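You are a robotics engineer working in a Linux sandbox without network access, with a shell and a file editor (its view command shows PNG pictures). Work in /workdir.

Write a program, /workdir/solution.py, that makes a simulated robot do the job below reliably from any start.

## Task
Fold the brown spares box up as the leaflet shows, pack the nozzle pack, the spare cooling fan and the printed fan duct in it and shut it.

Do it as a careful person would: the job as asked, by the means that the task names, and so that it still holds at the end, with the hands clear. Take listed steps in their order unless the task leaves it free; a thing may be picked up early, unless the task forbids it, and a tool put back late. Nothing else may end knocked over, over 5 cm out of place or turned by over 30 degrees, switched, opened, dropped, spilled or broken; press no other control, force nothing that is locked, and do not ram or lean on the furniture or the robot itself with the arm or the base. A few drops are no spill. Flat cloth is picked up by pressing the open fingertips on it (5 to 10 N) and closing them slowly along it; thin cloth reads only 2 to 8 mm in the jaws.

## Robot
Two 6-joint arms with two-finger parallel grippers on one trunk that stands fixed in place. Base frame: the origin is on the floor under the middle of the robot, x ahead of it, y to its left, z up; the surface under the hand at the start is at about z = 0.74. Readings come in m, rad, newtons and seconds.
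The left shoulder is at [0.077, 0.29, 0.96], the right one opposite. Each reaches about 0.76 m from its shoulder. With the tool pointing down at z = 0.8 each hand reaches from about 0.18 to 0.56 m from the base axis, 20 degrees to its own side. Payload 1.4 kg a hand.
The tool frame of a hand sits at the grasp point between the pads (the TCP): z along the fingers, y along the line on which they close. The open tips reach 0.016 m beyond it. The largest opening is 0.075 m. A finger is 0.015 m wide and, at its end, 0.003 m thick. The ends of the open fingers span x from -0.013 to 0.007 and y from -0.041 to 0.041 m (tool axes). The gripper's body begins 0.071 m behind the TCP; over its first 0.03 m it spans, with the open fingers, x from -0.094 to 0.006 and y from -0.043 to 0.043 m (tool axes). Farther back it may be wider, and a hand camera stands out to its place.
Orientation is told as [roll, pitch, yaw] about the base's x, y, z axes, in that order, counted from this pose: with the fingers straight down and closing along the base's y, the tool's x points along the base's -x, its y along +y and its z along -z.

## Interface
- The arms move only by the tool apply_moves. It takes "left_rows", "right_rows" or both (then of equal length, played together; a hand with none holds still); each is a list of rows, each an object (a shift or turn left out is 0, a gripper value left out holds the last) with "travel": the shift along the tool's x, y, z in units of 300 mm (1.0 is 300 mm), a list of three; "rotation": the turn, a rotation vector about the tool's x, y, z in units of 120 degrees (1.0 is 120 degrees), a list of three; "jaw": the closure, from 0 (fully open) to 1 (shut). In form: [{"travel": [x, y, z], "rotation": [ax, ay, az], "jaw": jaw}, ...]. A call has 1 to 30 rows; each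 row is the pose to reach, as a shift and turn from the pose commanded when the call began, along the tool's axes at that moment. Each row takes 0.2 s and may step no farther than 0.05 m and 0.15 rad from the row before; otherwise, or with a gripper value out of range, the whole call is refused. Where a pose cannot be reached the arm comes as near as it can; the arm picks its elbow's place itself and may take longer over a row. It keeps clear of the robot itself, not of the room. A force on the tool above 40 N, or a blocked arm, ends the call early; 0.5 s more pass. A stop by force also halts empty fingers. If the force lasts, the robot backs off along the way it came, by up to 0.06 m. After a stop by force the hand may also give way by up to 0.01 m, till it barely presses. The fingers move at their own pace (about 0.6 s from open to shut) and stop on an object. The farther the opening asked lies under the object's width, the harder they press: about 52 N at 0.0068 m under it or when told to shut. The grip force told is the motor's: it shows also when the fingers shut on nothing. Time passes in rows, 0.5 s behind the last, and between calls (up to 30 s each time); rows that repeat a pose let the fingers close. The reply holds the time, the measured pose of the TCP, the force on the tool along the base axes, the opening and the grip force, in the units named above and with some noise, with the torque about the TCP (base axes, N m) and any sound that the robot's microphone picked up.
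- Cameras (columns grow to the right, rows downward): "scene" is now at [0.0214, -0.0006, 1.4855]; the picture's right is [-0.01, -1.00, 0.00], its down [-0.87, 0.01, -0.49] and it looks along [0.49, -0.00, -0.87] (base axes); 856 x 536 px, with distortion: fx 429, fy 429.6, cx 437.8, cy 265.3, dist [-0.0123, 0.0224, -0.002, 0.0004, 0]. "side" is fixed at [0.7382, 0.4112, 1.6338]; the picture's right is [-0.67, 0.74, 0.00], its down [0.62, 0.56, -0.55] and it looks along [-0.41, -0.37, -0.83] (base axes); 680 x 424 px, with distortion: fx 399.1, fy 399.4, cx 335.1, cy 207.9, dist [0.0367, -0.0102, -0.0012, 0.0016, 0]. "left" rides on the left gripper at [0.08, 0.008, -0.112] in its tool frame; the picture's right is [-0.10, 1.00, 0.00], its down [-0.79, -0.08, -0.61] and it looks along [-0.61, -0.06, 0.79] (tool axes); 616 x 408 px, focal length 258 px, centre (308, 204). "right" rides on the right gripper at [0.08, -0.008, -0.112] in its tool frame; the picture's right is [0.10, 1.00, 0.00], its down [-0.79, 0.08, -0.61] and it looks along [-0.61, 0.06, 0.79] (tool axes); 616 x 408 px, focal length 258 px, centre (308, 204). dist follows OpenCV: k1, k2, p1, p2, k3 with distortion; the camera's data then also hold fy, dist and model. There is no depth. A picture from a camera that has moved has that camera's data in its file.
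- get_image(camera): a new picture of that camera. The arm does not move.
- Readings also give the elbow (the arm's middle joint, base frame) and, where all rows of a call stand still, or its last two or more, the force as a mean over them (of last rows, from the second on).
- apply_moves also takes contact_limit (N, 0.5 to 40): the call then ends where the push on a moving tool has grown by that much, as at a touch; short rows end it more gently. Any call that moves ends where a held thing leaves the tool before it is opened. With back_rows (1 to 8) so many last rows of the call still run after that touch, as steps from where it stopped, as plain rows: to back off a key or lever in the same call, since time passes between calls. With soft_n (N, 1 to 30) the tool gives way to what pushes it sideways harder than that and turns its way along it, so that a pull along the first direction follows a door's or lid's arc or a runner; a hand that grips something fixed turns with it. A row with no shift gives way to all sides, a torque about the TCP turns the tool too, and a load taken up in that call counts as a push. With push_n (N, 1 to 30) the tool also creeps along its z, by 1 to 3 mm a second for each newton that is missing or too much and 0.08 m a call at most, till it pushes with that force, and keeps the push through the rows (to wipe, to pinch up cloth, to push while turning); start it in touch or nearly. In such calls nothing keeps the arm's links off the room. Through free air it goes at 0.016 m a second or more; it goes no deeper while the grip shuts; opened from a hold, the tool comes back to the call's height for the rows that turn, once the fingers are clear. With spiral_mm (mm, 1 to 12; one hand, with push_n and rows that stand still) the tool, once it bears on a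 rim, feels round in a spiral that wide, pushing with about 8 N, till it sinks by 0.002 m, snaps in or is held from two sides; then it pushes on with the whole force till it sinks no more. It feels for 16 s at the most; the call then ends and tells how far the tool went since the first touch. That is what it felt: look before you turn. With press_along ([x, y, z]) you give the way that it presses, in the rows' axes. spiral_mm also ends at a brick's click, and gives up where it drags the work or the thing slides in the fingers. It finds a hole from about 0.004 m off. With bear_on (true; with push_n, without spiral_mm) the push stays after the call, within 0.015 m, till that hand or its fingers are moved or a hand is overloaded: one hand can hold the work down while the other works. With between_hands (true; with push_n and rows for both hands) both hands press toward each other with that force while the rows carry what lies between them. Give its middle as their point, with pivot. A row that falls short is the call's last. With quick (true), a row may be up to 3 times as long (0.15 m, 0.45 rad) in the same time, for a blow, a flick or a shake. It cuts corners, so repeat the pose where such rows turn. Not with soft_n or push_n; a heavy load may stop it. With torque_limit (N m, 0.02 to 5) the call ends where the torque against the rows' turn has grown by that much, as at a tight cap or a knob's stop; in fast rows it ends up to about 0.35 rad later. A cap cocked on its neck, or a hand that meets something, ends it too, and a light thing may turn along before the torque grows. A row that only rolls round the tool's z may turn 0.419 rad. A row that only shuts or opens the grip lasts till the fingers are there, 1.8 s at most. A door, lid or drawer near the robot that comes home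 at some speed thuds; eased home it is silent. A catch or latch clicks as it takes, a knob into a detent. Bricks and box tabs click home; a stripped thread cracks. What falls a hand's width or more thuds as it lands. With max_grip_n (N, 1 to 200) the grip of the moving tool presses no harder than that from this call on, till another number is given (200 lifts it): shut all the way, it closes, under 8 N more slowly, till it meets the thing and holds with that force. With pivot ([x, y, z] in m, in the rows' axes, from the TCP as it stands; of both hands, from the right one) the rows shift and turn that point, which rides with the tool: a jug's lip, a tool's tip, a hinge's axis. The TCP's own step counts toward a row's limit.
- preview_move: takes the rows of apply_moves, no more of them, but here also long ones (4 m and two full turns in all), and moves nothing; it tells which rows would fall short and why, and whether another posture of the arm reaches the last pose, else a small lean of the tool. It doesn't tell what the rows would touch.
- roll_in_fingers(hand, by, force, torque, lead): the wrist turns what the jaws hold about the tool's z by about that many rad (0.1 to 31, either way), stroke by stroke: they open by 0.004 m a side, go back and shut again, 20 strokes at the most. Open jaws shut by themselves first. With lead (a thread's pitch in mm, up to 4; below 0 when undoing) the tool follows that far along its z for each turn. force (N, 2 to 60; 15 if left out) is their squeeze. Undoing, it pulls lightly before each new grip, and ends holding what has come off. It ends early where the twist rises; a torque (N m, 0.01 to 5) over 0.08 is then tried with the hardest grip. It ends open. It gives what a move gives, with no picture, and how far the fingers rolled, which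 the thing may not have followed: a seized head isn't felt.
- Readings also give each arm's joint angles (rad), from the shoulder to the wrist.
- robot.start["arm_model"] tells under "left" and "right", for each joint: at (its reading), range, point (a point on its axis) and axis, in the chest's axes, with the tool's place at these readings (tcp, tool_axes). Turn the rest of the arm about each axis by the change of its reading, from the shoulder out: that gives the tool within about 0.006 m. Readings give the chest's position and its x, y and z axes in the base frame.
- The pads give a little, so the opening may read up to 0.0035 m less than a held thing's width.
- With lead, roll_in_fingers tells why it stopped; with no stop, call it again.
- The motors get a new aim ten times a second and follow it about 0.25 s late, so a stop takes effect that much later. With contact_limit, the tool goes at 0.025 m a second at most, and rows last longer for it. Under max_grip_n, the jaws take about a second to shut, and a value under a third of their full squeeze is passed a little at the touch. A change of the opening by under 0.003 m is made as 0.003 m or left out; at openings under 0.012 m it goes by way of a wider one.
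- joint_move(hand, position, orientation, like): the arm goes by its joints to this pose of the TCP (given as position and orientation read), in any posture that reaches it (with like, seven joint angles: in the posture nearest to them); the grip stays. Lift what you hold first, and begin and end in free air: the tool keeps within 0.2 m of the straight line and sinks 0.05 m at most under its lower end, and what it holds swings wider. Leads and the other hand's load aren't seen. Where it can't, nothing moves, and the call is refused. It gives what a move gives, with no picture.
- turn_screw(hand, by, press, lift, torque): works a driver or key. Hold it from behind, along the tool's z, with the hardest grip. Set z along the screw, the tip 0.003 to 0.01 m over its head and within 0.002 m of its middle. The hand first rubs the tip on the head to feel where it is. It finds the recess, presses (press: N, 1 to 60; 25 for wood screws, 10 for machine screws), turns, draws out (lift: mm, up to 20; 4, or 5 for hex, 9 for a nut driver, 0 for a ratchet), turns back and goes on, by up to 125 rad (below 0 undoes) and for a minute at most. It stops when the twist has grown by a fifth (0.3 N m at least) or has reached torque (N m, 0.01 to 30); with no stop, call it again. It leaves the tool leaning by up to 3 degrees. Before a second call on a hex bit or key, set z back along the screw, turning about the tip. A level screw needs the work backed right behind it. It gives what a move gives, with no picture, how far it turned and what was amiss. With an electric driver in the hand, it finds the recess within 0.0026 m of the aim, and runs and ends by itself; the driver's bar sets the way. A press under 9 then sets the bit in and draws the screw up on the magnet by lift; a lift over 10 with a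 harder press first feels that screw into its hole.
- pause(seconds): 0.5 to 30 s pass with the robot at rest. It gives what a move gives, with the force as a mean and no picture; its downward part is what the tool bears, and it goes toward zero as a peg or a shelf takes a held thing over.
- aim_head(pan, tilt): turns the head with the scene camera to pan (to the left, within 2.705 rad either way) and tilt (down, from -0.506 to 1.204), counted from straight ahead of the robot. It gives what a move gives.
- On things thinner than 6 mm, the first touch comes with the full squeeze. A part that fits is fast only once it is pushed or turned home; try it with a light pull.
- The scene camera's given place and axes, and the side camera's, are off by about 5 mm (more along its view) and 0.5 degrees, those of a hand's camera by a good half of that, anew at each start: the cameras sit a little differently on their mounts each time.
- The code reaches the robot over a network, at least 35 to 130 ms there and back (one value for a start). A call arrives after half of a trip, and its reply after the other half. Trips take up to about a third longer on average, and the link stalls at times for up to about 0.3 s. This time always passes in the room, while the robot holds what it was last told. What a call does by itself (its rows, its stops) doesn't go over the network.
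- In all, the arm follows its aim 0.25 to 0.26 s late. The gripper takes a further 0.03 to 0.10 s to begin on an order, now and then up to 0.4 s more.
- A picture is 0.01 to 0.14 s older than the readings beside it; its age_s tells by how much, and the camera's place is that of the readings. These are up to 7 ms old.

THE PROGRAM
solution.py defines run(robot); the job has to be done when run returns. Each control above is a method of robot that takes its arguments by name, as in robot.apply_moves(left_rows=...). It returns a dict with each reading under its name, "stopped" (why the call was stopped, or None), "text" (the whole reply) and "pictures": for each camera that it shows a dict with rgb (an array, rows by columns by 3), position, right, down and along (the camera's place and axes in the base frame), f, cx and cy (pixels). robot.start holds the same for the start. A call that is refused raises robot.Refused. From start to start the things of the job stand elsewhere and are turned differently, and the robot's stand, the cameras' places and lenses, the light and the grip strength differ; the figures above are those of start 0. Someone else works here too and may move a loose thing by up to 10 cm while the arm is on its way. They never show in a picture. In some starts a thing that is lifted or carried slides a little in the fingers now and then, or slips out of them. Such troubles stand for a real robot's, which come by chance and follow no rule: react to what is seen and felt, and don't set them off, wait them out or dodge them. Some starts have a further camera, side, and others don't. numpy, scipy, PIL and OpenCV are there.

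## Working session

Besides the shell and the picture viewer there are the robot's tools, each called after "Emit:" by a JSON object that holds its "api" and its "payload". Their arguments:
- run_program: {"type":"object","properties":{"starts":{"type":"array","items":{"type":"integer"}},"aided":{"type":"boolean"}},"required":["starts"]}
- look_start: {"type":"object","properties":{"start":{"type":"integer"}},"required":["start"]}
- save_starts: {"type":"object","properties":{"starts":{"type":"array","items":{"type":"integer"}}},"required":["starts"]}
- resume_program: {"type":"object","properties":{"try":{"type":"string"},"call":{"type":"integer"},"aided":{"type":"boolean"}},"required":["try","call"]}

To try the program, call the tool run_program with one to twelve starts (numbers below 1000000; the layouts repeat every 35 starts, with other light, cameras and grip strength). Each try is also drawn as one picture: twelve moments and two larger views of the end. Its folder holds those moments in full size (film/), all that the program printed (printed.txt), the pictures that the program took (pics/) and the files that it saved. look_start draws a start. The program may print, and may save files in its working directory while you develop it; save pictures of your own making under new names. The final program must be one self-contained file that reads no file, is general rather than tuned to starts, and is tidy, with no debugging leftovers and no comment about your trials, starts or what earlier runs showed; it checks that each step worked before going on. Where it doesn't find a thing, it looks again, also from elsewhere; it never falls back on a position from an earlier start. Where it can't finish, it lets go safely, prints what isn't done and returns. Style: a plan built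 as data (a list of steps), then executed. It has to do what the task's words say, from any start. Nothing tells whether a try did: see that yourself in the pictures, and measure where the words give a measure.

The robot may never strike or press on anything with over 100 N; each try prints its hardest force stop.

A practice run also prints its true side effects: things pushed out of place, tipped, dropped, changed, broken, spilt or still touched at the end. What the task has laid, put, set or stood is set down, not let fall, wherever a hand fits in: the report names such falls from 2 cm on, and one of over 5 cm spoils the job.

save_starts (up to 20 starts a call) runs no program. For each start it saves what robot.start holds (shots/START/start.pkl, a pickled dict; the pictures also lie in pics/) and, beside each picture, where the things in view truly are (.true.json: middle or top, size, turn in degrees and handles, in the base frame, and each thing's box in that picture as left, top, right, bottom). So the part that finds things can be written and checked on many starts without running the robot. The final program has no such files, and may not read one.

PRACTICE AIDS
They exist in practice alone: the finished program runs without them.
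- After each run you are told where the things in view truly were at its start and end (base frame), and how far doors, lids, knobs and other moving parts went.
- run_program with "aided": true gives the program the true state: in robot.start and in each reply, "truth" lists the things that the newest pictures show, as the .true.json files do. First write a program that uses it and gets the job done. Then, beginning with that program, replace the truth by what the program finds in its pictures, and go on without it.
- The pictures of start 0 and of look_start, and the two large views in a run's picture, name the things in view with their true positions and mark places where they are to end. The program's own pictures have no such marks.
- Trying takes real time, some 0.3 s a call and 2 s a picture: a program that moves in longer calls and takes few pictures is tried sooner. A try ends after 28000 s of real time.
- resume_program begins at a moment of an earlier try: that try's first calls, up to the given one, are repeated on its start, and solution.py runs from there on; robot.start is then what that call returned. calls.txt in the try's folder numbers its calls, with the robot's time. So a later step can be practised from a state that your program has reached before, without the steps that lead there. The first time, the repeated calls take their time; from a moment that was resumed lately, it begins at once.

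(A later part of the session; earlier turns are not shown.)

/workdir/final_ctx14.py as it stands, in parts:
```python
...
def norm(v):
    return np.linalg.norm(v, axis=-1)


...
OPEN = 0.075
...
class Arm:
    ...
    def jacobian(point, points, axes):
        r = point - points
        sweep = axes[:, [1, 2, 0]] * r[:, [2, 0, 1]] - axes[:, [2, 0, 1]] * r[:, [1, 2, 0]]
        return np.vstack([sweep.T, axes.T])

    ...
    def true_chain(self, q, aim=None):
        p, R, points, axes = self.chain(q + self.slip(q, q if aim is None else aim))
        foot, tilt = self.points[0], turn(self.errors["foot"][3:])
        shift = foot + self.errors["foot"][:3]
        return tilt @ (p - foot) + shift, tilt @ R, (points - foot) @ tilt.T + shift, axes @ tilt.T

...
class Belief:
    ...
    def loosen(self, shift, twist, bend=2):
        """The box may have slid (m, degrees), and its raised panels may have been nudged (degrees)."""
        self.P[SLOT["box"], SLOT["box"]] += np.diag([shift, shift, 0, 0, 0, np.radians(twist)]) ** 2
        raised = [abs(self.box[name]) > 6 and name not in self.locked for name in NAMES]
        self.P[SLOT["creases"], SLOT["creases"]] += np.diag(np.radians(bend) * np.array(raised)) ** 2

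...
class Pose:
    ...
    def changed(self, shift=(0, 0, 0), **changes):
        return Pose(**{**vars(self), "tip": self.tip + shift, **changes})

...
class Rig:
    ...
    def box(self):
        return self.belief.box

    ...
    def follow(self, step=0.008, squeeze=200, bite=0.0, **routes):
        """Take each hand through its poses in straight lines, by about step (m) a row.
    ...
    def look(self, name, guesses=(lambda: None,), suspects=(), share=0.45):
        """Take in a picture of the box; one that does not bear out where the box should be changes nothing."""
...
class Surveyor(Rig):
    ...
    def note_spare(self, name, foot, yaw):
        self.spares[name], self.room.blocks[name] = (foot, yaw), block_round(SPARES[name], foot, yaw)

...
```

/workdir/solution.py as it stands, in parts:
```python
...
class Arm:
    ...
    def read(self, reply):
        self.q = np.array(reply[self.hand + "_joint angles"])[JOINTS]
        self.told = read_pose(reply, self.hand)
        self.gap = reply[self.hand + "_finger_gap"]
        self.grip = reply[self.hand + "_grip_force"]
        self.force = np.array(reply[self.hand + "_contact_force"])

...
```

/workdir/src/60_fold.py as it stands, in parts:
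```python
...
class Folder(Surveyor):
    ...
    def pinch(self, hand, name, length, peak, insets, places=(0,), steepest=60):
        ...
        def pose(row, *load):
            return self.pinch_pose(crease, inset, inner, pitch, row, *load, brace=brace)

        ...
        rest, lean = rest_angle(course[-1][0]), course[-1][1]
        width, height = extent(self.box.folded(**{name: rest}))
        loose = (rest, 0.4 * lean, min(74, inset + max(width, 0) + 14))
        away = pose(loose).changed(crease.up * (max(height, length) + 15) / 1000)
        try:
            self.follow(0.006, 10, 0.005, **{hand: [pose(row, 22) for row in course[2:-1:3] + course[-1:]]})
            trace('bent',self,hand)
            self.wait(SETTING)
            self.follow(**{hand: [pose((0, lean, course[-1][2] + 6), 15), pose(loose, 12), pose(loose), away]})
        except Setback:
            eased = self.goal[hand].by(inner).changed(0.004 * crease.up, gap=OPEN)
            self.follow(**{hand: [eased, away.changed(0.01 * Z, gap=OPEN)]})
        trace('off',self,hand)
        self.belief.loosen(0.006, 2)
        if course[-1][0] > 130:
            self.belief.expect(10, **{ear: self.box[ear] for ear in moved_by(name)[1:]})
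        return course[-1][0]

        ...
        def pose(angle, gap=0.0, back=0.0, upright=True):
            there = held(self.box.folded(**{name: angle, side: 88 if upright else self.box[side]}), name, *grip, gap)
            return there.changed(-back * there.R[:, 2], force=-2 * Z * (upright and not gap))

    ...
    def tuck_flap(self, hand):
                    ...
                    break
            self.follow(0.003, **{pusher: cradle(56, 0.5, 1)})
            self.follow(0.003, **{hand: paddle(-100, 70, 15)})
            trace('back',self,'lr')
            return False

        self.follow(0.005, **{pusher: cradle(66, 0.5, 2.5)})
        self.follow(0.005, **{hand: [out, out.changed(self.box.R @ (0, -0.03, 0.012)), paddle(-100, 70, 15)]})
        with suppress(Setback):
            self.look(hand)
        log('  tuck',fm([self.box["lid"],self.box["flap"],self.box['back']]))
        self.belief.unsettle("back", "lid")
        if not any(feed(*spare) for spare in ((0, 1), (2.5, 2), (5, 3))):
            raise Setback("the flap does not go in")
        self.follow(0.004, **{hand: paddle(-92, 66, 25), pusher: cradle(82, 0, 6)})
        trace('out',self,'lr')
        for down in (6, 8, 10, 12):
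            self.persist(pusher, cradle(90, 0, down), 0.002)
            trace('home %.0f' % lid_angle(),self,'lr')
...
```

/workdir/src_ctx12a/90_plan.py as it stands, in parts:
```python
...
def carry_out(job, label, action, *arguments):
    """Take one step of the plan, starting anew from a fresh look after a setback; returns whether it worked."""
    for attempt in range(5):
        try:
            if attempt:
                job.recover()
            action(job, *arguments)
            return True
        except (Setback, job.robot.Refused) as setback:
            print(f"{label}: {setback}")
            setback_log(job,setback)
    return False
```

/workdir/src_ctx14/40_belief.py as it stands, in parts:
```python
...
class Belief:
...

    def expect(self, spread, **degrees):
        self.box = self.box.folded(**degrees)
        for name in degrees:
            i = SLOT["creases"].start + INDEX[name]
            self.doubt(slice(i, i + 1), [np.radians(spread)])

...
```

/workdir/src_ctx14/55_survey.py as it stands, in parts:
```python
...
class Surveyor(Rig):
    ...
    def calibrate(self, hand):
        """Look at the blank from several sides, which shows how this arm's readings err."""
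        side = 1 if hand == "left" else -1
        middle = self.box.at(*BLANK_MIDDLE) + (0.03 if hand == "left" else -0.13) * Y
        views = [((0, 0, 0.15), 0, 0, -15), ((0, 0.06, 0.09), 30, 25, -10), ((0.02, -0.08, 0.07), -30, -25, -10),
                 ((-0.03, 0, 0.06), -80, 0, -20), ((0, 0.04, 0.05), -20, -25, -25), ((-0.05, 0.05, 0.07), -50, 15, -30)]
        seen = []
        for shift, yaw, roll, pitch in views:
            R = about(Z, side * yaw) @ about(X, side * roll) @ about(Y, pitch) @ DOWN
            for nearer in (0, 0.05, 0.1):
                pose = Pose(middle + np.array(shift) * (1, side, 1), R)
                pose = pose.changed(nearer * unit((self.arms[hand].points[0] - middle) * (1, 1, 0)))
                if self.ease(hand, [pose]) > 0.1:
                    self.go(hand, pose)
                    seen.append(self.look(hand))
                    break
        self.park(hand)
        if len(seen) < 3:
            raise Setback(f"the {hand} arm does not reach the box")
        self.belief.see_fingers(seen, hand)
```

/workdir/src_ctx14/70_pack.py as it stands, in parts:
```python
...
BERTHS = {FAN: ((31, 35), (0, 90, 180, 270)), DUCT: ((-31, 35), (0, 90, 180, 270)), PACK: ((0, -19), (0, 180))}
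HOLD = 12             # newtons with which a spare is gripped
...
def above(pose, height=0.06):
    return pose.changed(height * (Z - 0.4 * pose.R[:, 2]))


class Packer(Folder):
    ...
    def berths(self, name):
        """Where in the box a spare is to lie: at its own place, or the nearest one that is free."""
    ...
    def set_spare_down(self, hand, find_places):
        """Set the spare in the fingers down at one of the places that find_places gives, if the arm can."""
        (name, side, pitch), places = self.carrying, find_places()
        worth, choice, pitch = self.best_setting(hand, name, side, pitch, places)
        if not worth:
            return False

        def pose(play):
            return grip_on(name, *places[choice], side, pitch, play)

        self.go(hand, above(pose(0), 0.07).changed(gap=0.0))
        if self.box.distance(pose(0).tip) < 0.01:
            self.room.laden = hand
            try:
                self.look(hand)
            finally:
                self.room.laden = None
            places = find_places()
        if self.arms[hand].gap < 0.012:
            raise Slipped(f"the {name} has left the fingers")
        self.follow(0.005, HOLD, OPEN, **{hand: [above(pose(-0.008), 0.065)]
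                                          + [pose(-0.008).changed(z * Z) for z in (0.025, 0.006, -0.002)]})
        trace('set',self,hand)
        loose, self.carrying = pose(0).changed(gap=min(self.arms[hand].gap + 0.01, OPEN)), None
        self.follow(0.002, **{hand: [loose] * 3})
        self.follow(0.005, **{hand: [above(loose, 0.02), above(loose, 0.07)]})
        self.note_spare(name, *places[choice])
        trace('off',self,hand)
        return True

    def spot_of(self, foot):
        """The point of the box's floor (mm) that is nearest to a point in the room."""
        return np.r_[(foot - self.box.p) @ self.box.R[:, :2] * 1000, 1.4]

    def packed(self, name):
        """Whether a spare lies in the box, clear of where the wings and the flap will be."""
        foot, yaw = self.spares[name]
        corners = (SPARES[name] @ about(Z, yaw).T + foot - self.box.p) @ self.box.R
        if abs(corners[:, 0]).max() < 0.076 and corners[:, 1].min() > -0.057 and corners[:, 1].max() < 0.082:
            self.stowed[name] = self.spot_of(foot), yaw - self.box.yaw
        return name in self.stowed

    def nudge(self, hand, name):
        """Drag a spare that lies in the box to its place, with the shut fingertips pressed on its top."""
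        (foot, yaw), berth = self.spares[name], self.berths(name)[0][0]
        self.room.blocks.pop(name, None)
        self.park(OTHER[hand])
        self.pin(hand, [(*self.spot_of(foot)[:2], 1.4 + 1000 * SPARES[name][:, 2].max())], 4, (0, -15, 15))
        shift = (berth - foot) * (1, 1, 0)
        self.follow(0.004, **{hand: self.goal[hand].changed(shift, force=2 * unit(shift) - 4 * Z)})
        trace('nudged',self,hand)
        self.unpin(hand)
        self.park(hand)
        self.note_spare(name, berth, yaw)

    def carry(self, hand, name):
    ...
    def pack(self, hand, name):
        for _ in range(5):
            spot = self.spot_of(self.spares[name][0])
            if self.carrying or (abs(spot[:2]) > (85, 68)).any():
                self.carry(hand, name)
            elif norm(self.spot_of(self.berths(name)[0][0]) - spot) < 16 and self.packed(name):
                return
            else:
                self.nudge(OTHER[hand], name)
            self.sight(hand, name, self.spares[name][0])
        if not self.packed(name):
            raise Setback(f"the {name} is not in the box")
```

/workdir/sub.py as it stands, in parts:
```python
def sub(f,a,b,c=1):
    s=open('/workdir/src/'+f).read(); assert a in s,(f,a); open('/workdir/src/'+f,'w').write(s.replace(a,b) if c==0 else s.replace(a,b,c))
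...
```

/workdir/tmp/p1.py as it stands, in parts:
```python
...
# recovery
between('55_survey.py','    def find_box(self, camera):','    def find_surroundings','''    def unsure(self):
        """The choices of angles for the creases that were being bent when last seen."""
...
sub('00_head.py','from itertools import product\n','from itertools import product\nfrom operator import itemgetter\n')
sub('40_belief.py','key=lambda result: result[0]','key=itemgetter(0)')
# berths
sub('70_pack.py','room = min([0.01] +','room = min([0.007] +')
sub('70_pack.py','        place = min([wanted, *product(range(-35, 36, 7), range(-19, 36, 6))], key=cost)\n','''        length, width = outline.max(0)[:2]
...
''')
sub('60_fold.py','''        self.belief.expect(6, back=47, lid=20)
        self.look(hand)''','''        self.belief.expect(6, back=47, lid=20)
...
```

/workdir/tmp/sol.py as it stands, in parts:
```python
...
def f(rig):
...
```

View /workdir/tmp/a.png

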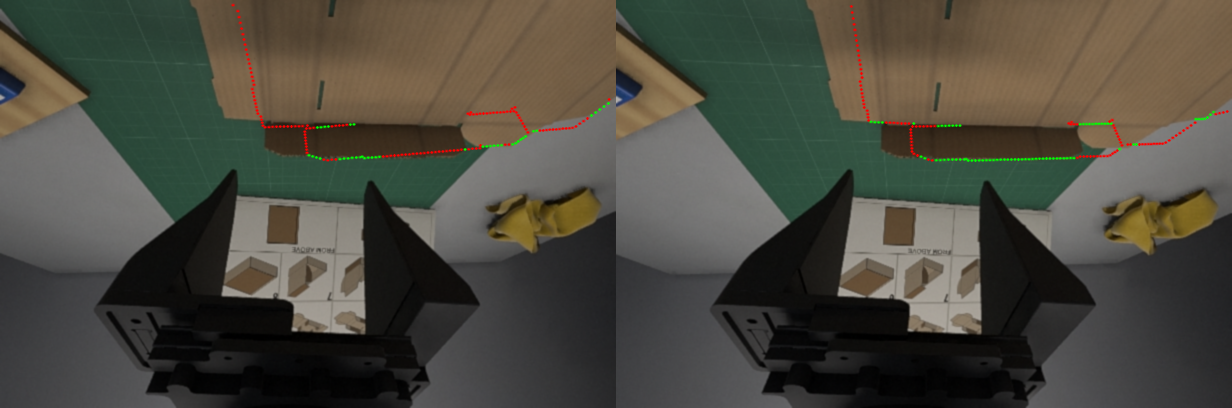

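```bash
cd /workdir && for f in runs/0{85,87,90,92}_*/log.txt; do awk '/gauge the (left|right) arm/{c=0;on=1;next} on&&/ look /{c++; if(c<=2) printf "%s %s  ",$4,$5; if(c==2){on=0; printf "| "}}' $f; echo; done | paste - - | cut -c1-200; cat > tmp/p.py <<'E'
from sub import *
sub('40_belief.py','''    def expect(self, spread''','''    def jog(self, hand, shift):
        """Suppose that an arm's joint zeros are off so as to shift its view of the box by this much (m)."""
        arm = self.arms[hand]
        J = arm.jacobian(self.box.p, *arm.true_chain(arm.q)[2:])[:2]
        arm.errors["zero"] = arm.errors["zero"] + np.linalg.pinv(J) @ shift

    def expect(self, spread''')
sub('55_survey.py','''        seen = []
''','''        seen, jogs = [], [partial(self.belief.jog, hand, shift) for shift in product((0, -0.03, 0.03), repeat=2)]
''')
sub('55_survey.py','''                    seen.append(self.look(hand))
''','''                    with suppress(Setback):
                        seen.append(self.look(hand, jogs[:1] if seen else jogs, share=0.5))
''')
sub('55_survey.py','''arm does not reach the box")''','''camera does not get the box in view")''')
E
PYTHONPATH=. python3 tmp/p.py; n=$(grep -n "^-- 25" runs/092_start82/log.txt | cut -d: -f1); ./lg.sh 092_start82 $n 440 150 | grep -v "range\|look"
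```

```text
192/199 9,-11,10  163/169 -0,-2,0  | 178/192 10,-17,-4  315/360 2,0,4  | 	194/196 6,6,-0  117/131 2,-1,3  | 173/201 4,-7,-4  262/298 8,-0,4  | 
199/202 -3,-7,5  155/159 -2,-3,1  | 302/348 -0,-16,3  314/358 0,1,2  | 	174/177 -2,7,-3  119/123 1,-2,2  | 213/233 -4,1,3  253/308 3,2,0  | 
195/199 -4,-0,7  111/112 5,-1,-3  | 176/186 1,-3,4  256/296 2,-0,-2  | 	178/180 4,6,-3  115/117 2,-3,3  | 212/228 1,4,11  293/342 4,-3,-3  | 
191/194 6,-5,13  118/120 1,-0,-1  | 162/168 14,3,6  281/369 1,-0,-0  | 	192/198 -4,5,5  121/125 -2,5,1  | 177/189 5,-21,-0  299/355 4,3,2  | 
187/189 10,0,0  108/109 2,-1,1  | 282/322 4,9,10  267/370 4,-3,-2  | 	186/189 6,-8,6  154/159 2,-4,1  | 243/283 9,-5,4  297/375 1,-4,-2  | 
188/191 2,-9,1  112/114 -0,-2,2  | 177/216 1,-21,-0  317/349 5,3,2  | 	192/194 12,-0,3  116/118 -4,2,2  | 205/340 -17,-5,2  197/375 -0,-7,0  | 
183/186 11,8,7  165/168 -1,-3,1  | 233/353 11,8,8  254/347 3,-1,-5  | 	189/191 6,3,3  118/119 1,-2,1  | 238/277 13,-5,4  286/347 -3,-0,-3  | 
188/193 4,-3,3  126/150 -1,2,1  | 203/252 5,-10,3  297/376 1,1,-1  | 	184/185 10,-5,0  90/94 1,2,0  | 
191/192 4,-2,7  116/124 1,2,-1  | 208/219 11,10,1  247/331 -3,1,3  | 	181/184 5,6,-3  119/123 1,1,5  | 225/254 7,1,2  294/321 -0,1,1  | 
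190/191 2,-10,6  114/130 1,1,1  | 177/188 8,-2,7  270/302 -1,-1,-2  | 	178/180 13,2,1  109/110 3,-3,-0  | 174/186 2,-8,3  220/300 6,-3,-2  | 
179/184 7,0,-2  112/114 1,-1,3  | 203/240 5,-13,-1  304/363 1,-0,1  | 	191/194 12,-0,3  115/117 -3,1,1  | 257/298 6,-3,7  287/332 -2,-2,-3  | 
185/186 10,-4,0  91/95 1,1,1  | 205/231 7,-20,-4  253/324 -17,6,3  | 	190/193 6,-3,4  118/128 3,1,1  | 227/256 7,8,5  246/328 -0,-0,0  | 
186/189 2,1,-0  119/122 0,-1,3  | 183/198 1,-5,2  261/301 2,-1,0  | 	199/202 -2,3,4  112/113 1,-0,0  | 207/223 8,5,5  282/330 -3,0,-0  | 
187/189 7,8,8  110/112 1,-2,2  | 165/170 11,11,-0  317/349 -2,-1,2  | 	199/201 3,-1,5  116/118 3,-6,-2  | 176/187 7,3,3  274/299 4,-2,-1  | 
175/179 12,7,-0  107/108 -2,3,3  | 301/350 9,8,6  311/352 2,-2,-1  | 	190/197 9,-4,-1  156/161 3,-1,3  | 189/248 6,0,5  260/327 0,-0,-1  | 
181/182 14,-5,5  119/120 0,0,1  | 42/174 38,-13,-3  box is  | 	182/186 11,-6,1  109/110 -1,2,3  | 153/195 8,-4,1  197/290 2,-1,-1  | 
189/195 10,-5,8  155/176 0,-2,0  | 241/308 10,-10,2  281/346 -1,-1,0  | 	189/192 8,3,2  114/115 2,-1,3  | 208/224 8,4,3  265/333 -0,-1,0  | 
182/186 5,-4,-2  110/112 -2,-1,4  | 228/262 0,4,6  293/381 3,-6,-2  | 	
-- 25 pack the cooling fan @421
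 move cooling fan 1.285,0.000,-45.000,0.000,0.000
424 down r:218,-287,37 e 17,4,22 F -2,0,4 g66/0 | box -6,-3,1 y-0 
425 shut r:204,-291,20 e 2,0,4 F -2,-1,1 g12/0 | box -6,-3,1 y-0 
!! SETBACK the fingers have missed the cooling fan take_spare < carry < pack
425 at l:-96,346,236 e 2,0,-2 F -1,-0,-1 g75/0 | r:204,-291,20 e 2,0,4 F -2,-1,1 g12/0 | box -6,-3,1 y-0 
 box 0.95 405,137,740 1
 move cooling fan 1.264,270.000,-30.000,0.000,0.000
442 down r:175,-257,12 e -0,2,0 F 2,2,2 g65/0 | box -5,-3,1 y-0 
443 shut r:175,-259,12 e 1,0,-1 F -1,0,0 g40/9 | box -5,-3,1 y-0 
444 lifted r:165,-252,90 e -2,-2,-4 F 1,0,-1 g40/9 | box -5,-3,1 y-0 
448 set r:31,33,2 e 0,-2,-0 F -7,-8,2 g40/10 | box -5,-4,-0 y-0 
450 off r:28,20,90 e -3,-1,-9 F 4,4,-0 g50/0 | box -5,-4,-0 y-0 
== mark 25 call 452 t=1394
-- 26 pack the fan duct @452
 move fan duct 1.320,180.000,-30.000,0.000,0.000
 move fan duct 1.370,270.000,-30.000,0.000,0.000
457 down r:116,-221,15 e 0,2,0 F 1,0,1 g54/0 | box -5,-3,-0 y-0 
458 shut r:116,-222,14 e -1,0,-3 F 0,0,-0 g29/15 | box -5,-3,-0 y-0 
459 lifted r:106,-216,95 e -1,-1,-2 F 0,-1,-2 g29/15 | box -5,-3,-0 y-0 
 >> 463 stopped in row 14 (right hand): the held thing left the tool; the commanded pose is now the measured one
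!! SETBACK stopped in row 14 (right hand): the held thing left the tool; the commanded pose is now th play < follow < set_spare_down < carry < pack
463 at l:-99,347,239 e 0,0,0 F -2,-0,-1 g75/0 | r:-31,17,38 e 0,0,0 F -0,-1,0 g15/0 | box -5,-3,-0 y-0 bearL=87
 box 0.91 405,138,740 1
 pin (((-2.5644358703300214), (44.70364766064164), (21.4)), 0, 0, -15) 0.51
482 pinned l:-2,45,41 e 1,-0,19 F -1,1,17 g0/1 | box -5,-4,-0 y-0 
483 nudged l:-34,23,29 e -3,-12,8 F -2,0,9 g0/0 | box -5,-4,-0 y-0 
 pin (((5.4045648330828735), (60.32073353151254), (21.4)), 0, 0, -30) 0.3
 reseat 170 213 0,1,-0
491 pinned l:-11,63,11 e -16,2,-11 F 5,-2,-1 g0/44 | box -5,-2,-0 y0 
492 nudged l:-60,38,6 e -30,3,-16 F 1,1,1 g0/43 | box -26,-5,-0 y5 
 reseat 131 390 -23,-5,0
 pin (((25.71070490043339), (50.08222840202886), (21.4)), 0, 0, -15) 0.41
500 pinned l:25,48,32 e -1,-2,10 F -3,2,13 g0/42 | box -4,-0,-0 y-1 
501 nudged l:-57,41,12 e -26,6,-9 F 2,-1,-1 g0/42 | box -14,-7,-0 y0 back=46
 pin (((6.719352524857093), (41.67512146170756), (21.4)), 0, 0, 0) 0.7
 reseat 167 209 -6,-1,0
509 pinned l:5,42,16 e -2,0,-5 F 3,-2,2 g0/46 | box -7,-6,-0 y-0 
510 nudged l:-44,39,18 e -13,3,-4 F 5,-2,-2 g0/45 | box -46,-11,-0 y4 
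 reseat 112 351 -33,-9,0
 pin (((3.1250247523981916), (40.88575545710815), (21.4)), 0, 0, 0) 0.7
518 pinned l:1,40,18 e -2,-1,-4 F 4,-2,2 g0/46 | box -10,-5,-0 y0 
519 nudged l:-42,37,18 e -11,2,-4 F 3,-1,-0 g0/45 | box -49,-8,-0 y2 
 reseat 130 391 -44,-9,-0
== mark 26 call 523 t=1618
-- 27 pack the nozzle pack @523
 move nozzle pack 1.350,270.000,-15.000,0.000,0.000
526 down r:144,-197,9 e -2,2,6 F 0,1,4 g75/0 | box -5,-6,-0 y-0 
527 shut r:145,-197,10 e -1,2,6 F 2,0,4 g58/13 | box -5,-6,-0 y-0 
528 lifted r:142,-195,84 e 0,-1,-2 F 8,3,-1 g58/13 | box -5,-6,-0 y-0 
532 set r:-0,-21,4 e -0,-2,3 F -1,-4,4 g58/12 | box -6,-5,-0 y-0 
534 off r:-1,-26,99 e -1,0,-1 F -1,0,-1 g67/0 | box -6,-5,-0 y-0 
== mark 27 call 536 t=1662
-- 28 shut the lid @536
 sweep (-1, 0) 0.2721143859965969
 pin ((0, -64.3, 50.4), 0, -45, 0) 0.36
539 pinned r:1,-63,51 e 1,2,1 F 1,-1,14 g0/45 | box -6,-3,-0 y-0 
541 swept l:-0,94,144 e -0,0,-1 F 1,1,-0 g62/0 | r:2,-64,52 e 2,0,1 F 2,0,11 g0/45 | box -6,-3,-0 y-0 lid=21 back=67
543 swept 0.2,-0.1,0.3 l:0,42,122 e 0,1,-2 F 3,1,0 g62/0 | r:2,-64,52 e 2,0,1 F 1,1,11 g0/46 | box -6,-3,-0 y-0 lid=26 back=88 bearL=89
546 swept -0.0,-1.0,-1.5 l:0,34,90 e 0,-1,1 F 1,1,2 g62/0 | r:2,-64,52 e 2,0,1 F 1,1,11 g0/45 | box -6,-3,-0 y-0 lid=40 back=90
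548 swept -0.0,-2.2,-3.3 l:0,28,73 e 0,-2,3 F -1,1,4 g55/1 | r:2,-64,52 e 2,0,1 F 2,-0,11 g0/46 | box -6,-3,-0 y-0 lid=60
 paddle {'pitch': 0}
 tuck 63,65,90
557 flap -1.1,1.6,0.5 l:-2,28,70 e -2,-3,1 F 5,1,-1 g55/1 | r:1,-74,67 e 1,-2,-1 F 3,0,-0 g0/45 | box -7,-4,-0 y-1 flap=78 lid=62
561 flap -1.0,2.3,0.7 l:-2,28,71 e -2,-3,2 F 0,2,3 g55/1 | r:-1,-62,62 e -1,-1,-2 F 1,-3,-0 g0/45 | box -8,-6,-0 y-2 flap=101 lid=60
564 low -0.8,2.0,-0.1 l:-2,29,70 e -2,-2,2 F 0,1,2 g55/0 | r:-1,-59,57 e -1,1,0 F 0,-1,1 g0/45 | box -8,-6,-0 y-2 flap=104 lid=63
566 push 5 66 l:-2,28,69 e -2,-1,4 F 0,2,8 g55/2 | r:-4,-58,54 e -4,2,-3 F -6,-5,-1 g0/45 | box -8,-6,-0 y-2 flap=108
568 push 7 68 l:-2,28,67 e -2,-1,3 F -1,2,8 g55/2 | r:-6,-60,53 e -6,-0,-4 F -6,-5,0 g0/45 | box -9,-6,-0 y-2 flap=106 top=92 lid=67
570 push 9 75 l:-1,32,60 e -1,3,-5 F 0,1,7 g55/2 | r:-7,-58,55 e -7,2,-2 F -2,-2,-0 g0/45 | box -8,-4,-0 y-2 flap=102 back=86 lid=80 bearR=89
 >> 571 left hand out of reach, approached as far as the arm can: row 1 (row 1: the arm would meet the robot's body; short by 0.004 m and 0.017 rad)
!! SETBACK a move fell short play < follow < feed < <genexpr> < tuck_flap < shut_lid
571 at l:-1,59,32 e 0,0,0 F 1,-0,6 g55/2 | r:-7,-56,56 e 0,0,0 F -2,-3,0 g0/46 | box -8,2,-0 y-2 back=88 flap=84 lid=95
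 box 0.88 290,117,740 8
```

```bash
cd /workdir && grep -h -B3 -A2 "passed its limit" runs/092_start77/log.txt runs/092_start96/log.txt | sed 's/dR [-0-9,]* //; s/(the readings.*//' | cut -c1-150; ls runs/092_start82/pics | grep "right.png" | tail -22 | tr '\n' ' '; grep -ho "its limit at [0-9]* N" runs/0[7-9]*/log.txt | sort | uniq -c
```

```text
  pinch sideR start 5 inset 3 b0.0 25 1 0 45 [51. 44. 50.]
    look 35 l 126/161 -1,2,-0 [30/31] 
 37 bite l:87,22,3 e 3,-3,2 F 2,0,22 g52/6 | box 4,0,-0 y-1 t0 
    >> 38 stopped in row 15 (left hand): the force on the tool passed its limit at 47 N 
 39 off l:76,25,60 e -7,0,-16 F -9,2,0 g75/0 | box -4,2,-0 y-1 t0 sideR=18
    look 40 l 144/159 6,-1,-1 [29/29] 
--
    look 89 l 165/210 -2,-0,0 [55/66] 
 91 bite l:-71,-1,2 e -4,-1,0 F -0,-1,23 g62/11 | box 1,1,-1 y-0 t0 
 92 bent l:-91,1,7 e -23,1,6 F -11,-1,27 g40/11 | box 1,-0,-1 y-0 t0 sideL=82
    >> 94 stopped in row 2 (left hand): the force on the tool passed its limit at 61 N 
 95 off l:-71,3,65 e -3,3,-10 F 4,-1,-2 g75/0 | box 3,-3,0 y-2 t0 sideL=46
    look 96 l 187/228 1,1,1 [59/66] 
--
    look 69 l 142/210 -1,1,-0 [49/66] 
 71 bite l:-76,-0,0 e -8,-0,-1 F -2,0,22 g59/13 | box -2,-1,-0 y-0 t0 
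 72 bent l:-92,1,11 e -25,1,9 F -10,-1,27 g41/14 | box -2,-1,-0 y-0 t0 sideL=81 sideR=80
    >> 74 stopped in row 2 (left hand): the force on the tool passed its limit at 57 N 
 75 off l:-70,2,63 e -2,2,-13 F 2,-1,0 g75/0 | box 1,-7,1 y-3 t0 sideL=46
    look 76 l 216/246 -2,0,1 [65/66] 
255_right.png 307_right.png 441_right.png 455_right.png 477_right.png 495_right.png 501_right.png 506_right.png 508_right.png 510_right.png 517_right.png 542_right.png 551_right.png 561_right.png 570_right.png 580_right.png 582_right.png 588_right.png 593_right.png 595_right.png 608_right.png 645_right.png      25 its limit at 40 N
      3 its limit at 41 N
      1 its limit at 43 N
      1 its limit at 45 N
      1 its limit at 47 N
      1 its limit at 57 N
      1 its limit at 61 N
```

```bash
cd /workdir && ls runs/092_start82/ov | tail -32 | tr '\n' ' '; python3 - <<'E'
import cv2,numpy as np,glob
fs=[f for f in sorted(glob.glob('runs/092_start82/ov/*.png')) if 460<=int(f.split('/')[-1][:3])<=500]
print(fs)
pick=[fs[0]]+[f for f in fs if 'right' in f][1:3]+[fs[-1]]
ims=[cv2.imread(f)[:260,100:520] for f in pick]
cv2.imwrite('tmp/a.png',np.vstack([np.hstack(ims[:2]),np.hstack(ims[2:4])]))
E
```

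```text
377_left.png 379_left.png 385_left.png 389_right.png 392_left.png 400_left.png 402_right.png 420_left.png 433_left.png 434_left.png 447_right.png 452_right.png 462_right.png 473_left.png 474_left.png 481_left.png 487_right.png 490_left.png 496_right.png 499_left.png 505_right.png 508_left.png 514_right.png 517_left.png 523_right.png 531_right.png 536_right.png 538_right.png 551_right.png 581_left.png 582_left.png 587_right.png ['runs/092_start82/ov/462_right.png', 'runs/092_start82/ov/473_left.png', 'runs/092_start82/ov/474_left.png', 'runs/092_start82/ov/481_left.png', 'runs/092_start82/ov/487_right.png', 'runs/092_start82/ov/490_left.png', 'runs/092_start82/ov/496_right.png', 'runs/092_start82/ov/499_left.png']
```

View /workdir/tmp/a.png

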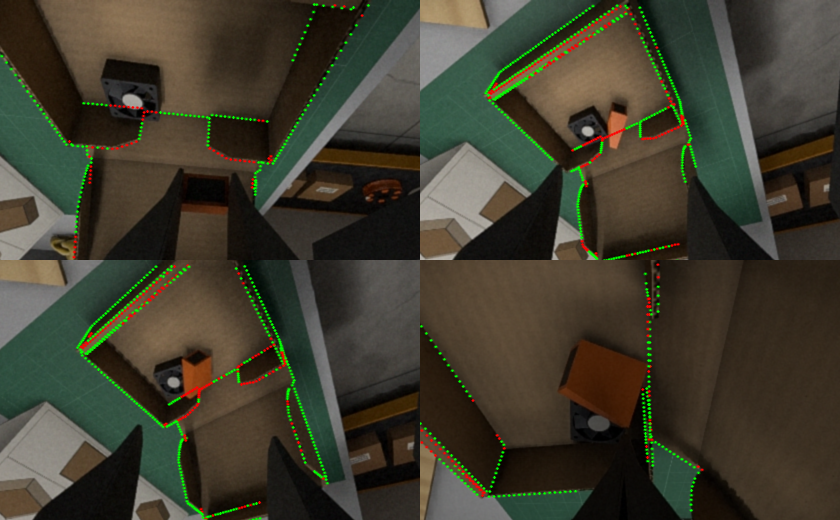

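```bash
cd /workdir && cat > tmp/p.py <<'E'
from sub import *
sub('70_pack.py','''        self.follow(0.005, HOLD, OPEN, **{hand: [above(pose(-0.008), 0.065)]
                                          + [pose(-0.008).changed(z * Z) for z in (0.025, 0.006, -0.002)]})
''','''        there = pose(-0.008)
        clear = there.changed(-0.3 * max(0, (places[choice][0] - self.box.p) @ self.box.R[:, 1]) * self.box.R[:, 1])
        self.follow(0.005, HOLD, OPEN, **{hand: [above(clear, 0.065), clear.changed(0.025 * Z),
                                                 there.changed(0.006 * Z), there.changed(-0.002 * Z)]})
''')
sub('70_pack.py','''        shift = (berth - foot) * (1, 1, 0)
''','''        shift = np.clip((berth - foot) * (1, 1, 0), -0.02, 0.02)
''')
sub('70_pack.py','''        self.note_spare(name, berth, yaw)
''','''        self.note_spare(name, foot + shift, yaw)
        self.belief.loosen(0.006, 2)
''')
sub('70_pack.py','''in the box to its place, with''','''in the box toward its place, with''')
sub('70_pack.py','''        for _ in range(5):
            spot =''','''        for attempt in range(5):
            spot =''')
sub('70_pack.py','''norm(self.spot_of(self.berths(name)[0][0]) - spot) < 16 and self.packed(name):''','''(spot[1] > BERTHS[name][0][1] - 20 or attempt > 2) and self.packed(name):''')
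sub('60_fold.py','''            self.follow(**{hand: [pose((0, lean, course[-1][2] + 6), 15), pose(loose, 12), pose(loose), away]})
''','''            eased = (0, lean, max(course[-1][2] + 6, 1000 * self.arms[hand].gap + 2))
            self.follow(**{hand: [pose(eased, 15), pose(loose, 12), pose(loose), away]})
''')
E
PYTHONPATH=. python3 tmp/p.py; grep -h " bent l:" runs/09[02]*/log.txt | awk '{print $5}' | awk -F, '{a=($1<0?-$1:$1); b=($2<0?-$2:$2); m=a>b?a:b; k=int(m/5)*5; c[k]++} END{for(k in c) print k,c[k]}' | sort -n | tr '\n' ';'; grep -c "  pinch" runs/09[02]*/log.txt | sed 's/runs.//;s/.log.txt//' | tr '\n' ' '; grep -h "  pinch" runs/09[02]*/log.txt | awk '{print $2}' | sort | uniq -c | tr '\n' ' '; ./lg.sh 092_start75 172 182 170; ./lg.sh 092_start94 84 92 150
```

```text
0 157;5 165;10 74;15 24;20 6;25 1;090_start70:21 090_start71:25 090_start73:28 090_start74:22 090_start84:30 090_start89:26 092_start75:27 092_start77:23 092_start78:20 092_start80:22 092_start81:22 092_start82:25 092_start83:23 092_start87:4 092_start92:23 092_start94:27 092_start96:20 092_start97:27      36 flap      46 front      56 inner      81 sideL      72 sideR      62 wingL      62 wingR 212 bent l:-8,-82,5 e -3,-10,4 F -0,-1,24 g13/7 | box -3,3,1 y-1 inner=155 top=12
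214 off l:-6,-74,64 e -1,-2,1 F -0,1,-0 g67/0 | box -2,3,1 y0 inner=92 top=2
 look 215 l 174/188 -2,-5,0 [79/82] 
== mark 15 call 215 t=744
-- 16 raise the front wall @215
 pinch front start 0 inset 12 b0.0 -15 1 0 45 [56. 45. 63.]
 look 217 l 233/322 2,3,-1 [14/26] 
 >> 219 stopped in row 4 (left hand): the held thing left the tool; the commanded pose is now the measured one
!! SETBACK stopped in row 4 (left hand): the held thing left the tool; the commanded pose is now the play < follow < pinch < raise_front_wall
219 at l:-20,-91,1 e 0,0,0 F 2,-0,0 g61/0 | r:-124,-700,238 e 0,0,0 F -1,1,0 g75/0 | box -3,2,1 y-1 
 box 0.86 415,222,740 1
 99 bent l:-53,1,5 e -11,1,3 F -5,0,24 g26/7 | box -4,6,-0 y1 sideL=140 bearL=-11 fearL=-11
101 off l:-41,0,65 e 1,0,-0 F 3,-1,-2 g59/0 | box -1,7,1 y1 sideL=85 fearL=-3 bearL=-4
 look 102 l 156/176 -3,-1,-0 [61/76] 
== mark 7 call 102 t=299
-- 8 raise the far side @102
 pinch sideR start 0 inset 3 b0.0 0 1 0 45 [50. 45. 50.]
 look 105 l 79/176 -1,2,-2 [32/34] 
!! SETBACK the box is not as it was thought to be look < pinch < raise_panel < raise_side
105 at l:85,-3,23 e 1,-3,0 F 7,-1,-1 g64/0 | r:-165,-695,243 e 1,1,4 F 0,0,-0 g75/0 | box -4,5,1 y0 
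```

```bash
cd /workdir && cat build.sh && ls src && wc -l src/* && ./build.sh exp/e8.py && python3 -c "import ast;ast.parse(open('solution.py').read())" && cat exp/e8.py && diff -r src src_ctx14 | head -150
```

```text
#!/bin/bash
# build.sh [exp file]: solution.py = src/* (+ dev harness + experiment)
cd /workdir; if [ -n "$1" ]; then cat $(ls src/*.py | grep -v 99_) exp/_dev.py "$1" > solution.py; else cat src/*.py > solution.py; fi
python3 -m py_compile solution.py
00_head.py
10_box.py
20_arm.py
30_vision.py
40_belief.py
45_room.py
47_find.py
50_rig.py
55_survey.py
60_fold.py
70_pack.py
90_plan.py
99_run.py
    83 src/00_head.py
   167 src/10_box.py
   154 src/20_arm.py
   156 src/30_vision.py
   242 src/40_belief.py
   117 src/45_room.py
   127 src/47_find.py
   261 src/50_rig.py
   164 src/55_survey.py
   607 src/60_fold.py
   197 src/70_pack.py
   159 src/90_plan.py
     8 src/99_run.py
  2442 total
run=runner(lambda rig:steps(rig))
diff -r src/40_belief.py src_ctx14/40_belief.py
52,57d51
<     def jog(self, hand, shift):
<         """Suppose that an arm's joint zeros are off so as to shift its view of the box by this much (m)."""
<         arm = self.arms[hand]
<         J = arm.jacobian(self.box.p, *arm.true_chain(arm.q)[2:])[:2]
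<         arm.errors["zero"] = arm.errors["zero"] + np.linalg.pinv(J) @ shift
< 
diff -r src/55_survey.py src_ctx14/55_survey.py
148c148
<         seen, jogs = [], [partial(self.belief.jog, hand, shift) for shift in product((0, -0.03, 0.03), repeat=2)]
---
>         seen = []
156,157c156
<                     with suppress(Setback):
<                         seen.append(self.look(hand, jogs[:1] if seen else jogs, share=0.5))
---
>                     seen.append(self.look(hand))
161c160
<             raise Setback(f"the {hand} camera does not get the box in view")
---
>             raise Setback(f"the {hand} arm does not reach the box")
diff -r src/60_fold.py src_ctx14/60_fold.py
122,123c122
<             eased = (0, lean, max(course[-1][2] + 6, 1000 * self.arms[hand].gap + 2))
<             self.follow(**{hand: [pose(eased, 15), pose(loose, 12), pose(loose), away]})
---
>             self.follow(**{hand: [pose((0, lean, course[-1][2] + 6), 15), pose(loose, 12), pose(loose), away]})
diff -r src/70_pack.py src_ctx14/70_pack.py
139,142c139,140
<         there = pose(-0.008)
<         clear = there.changed(-0.3 * max(0, (places[choice][0] - self.box.p) @ self.box.R[:, 1]) * self.box.R[:, 1])
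<         self.follow(0.005, HOLD, OPEN, **{hand: [above(clear, 0.065), clear.changed(0.025 * Z),
<                                                  there.changed(0.006 * Z), there.changed(-0.002 * Z)]})
---
>         self.follow(0.005, HOLD, OPEN, **{hand: [above(pose(-0.008), 0.065)]
>                                           + [pose(-0.008).changed(z * Z) for z in (0.025, 0.006, -0.002)]})
164c162
<         """Drag a spare that lies in the box toward its place, with the shut fingertips pressed on its top."""
---
>         """Drag a spare that lies in the box to its place, with the shut fingertips pressed on its top."""
169c167
<         shift = np.clip((berth - foot) * (1, 1, 0), -0.02, 0.02)
---
>         shift = (berth - foot) * (1, 1, 0)
174,175c172
<         self.note_spare(name, foot + shift, yaw)
<         self.belief.loosen(0.006, 2)
---
>         self.note_spare(name, berth, yaw)
185c182
<         for attempt in range(5):
---
>         for _ in range(5):
189c186
<             elif (spot[1] > BERTHS[name][0][1] - 20 or attempt > 2) and self.packed(name):
---
>             elif norm(self.spot_of(self.berths(name)[0][0]) - spot) < 16 and self.packed(name):
```

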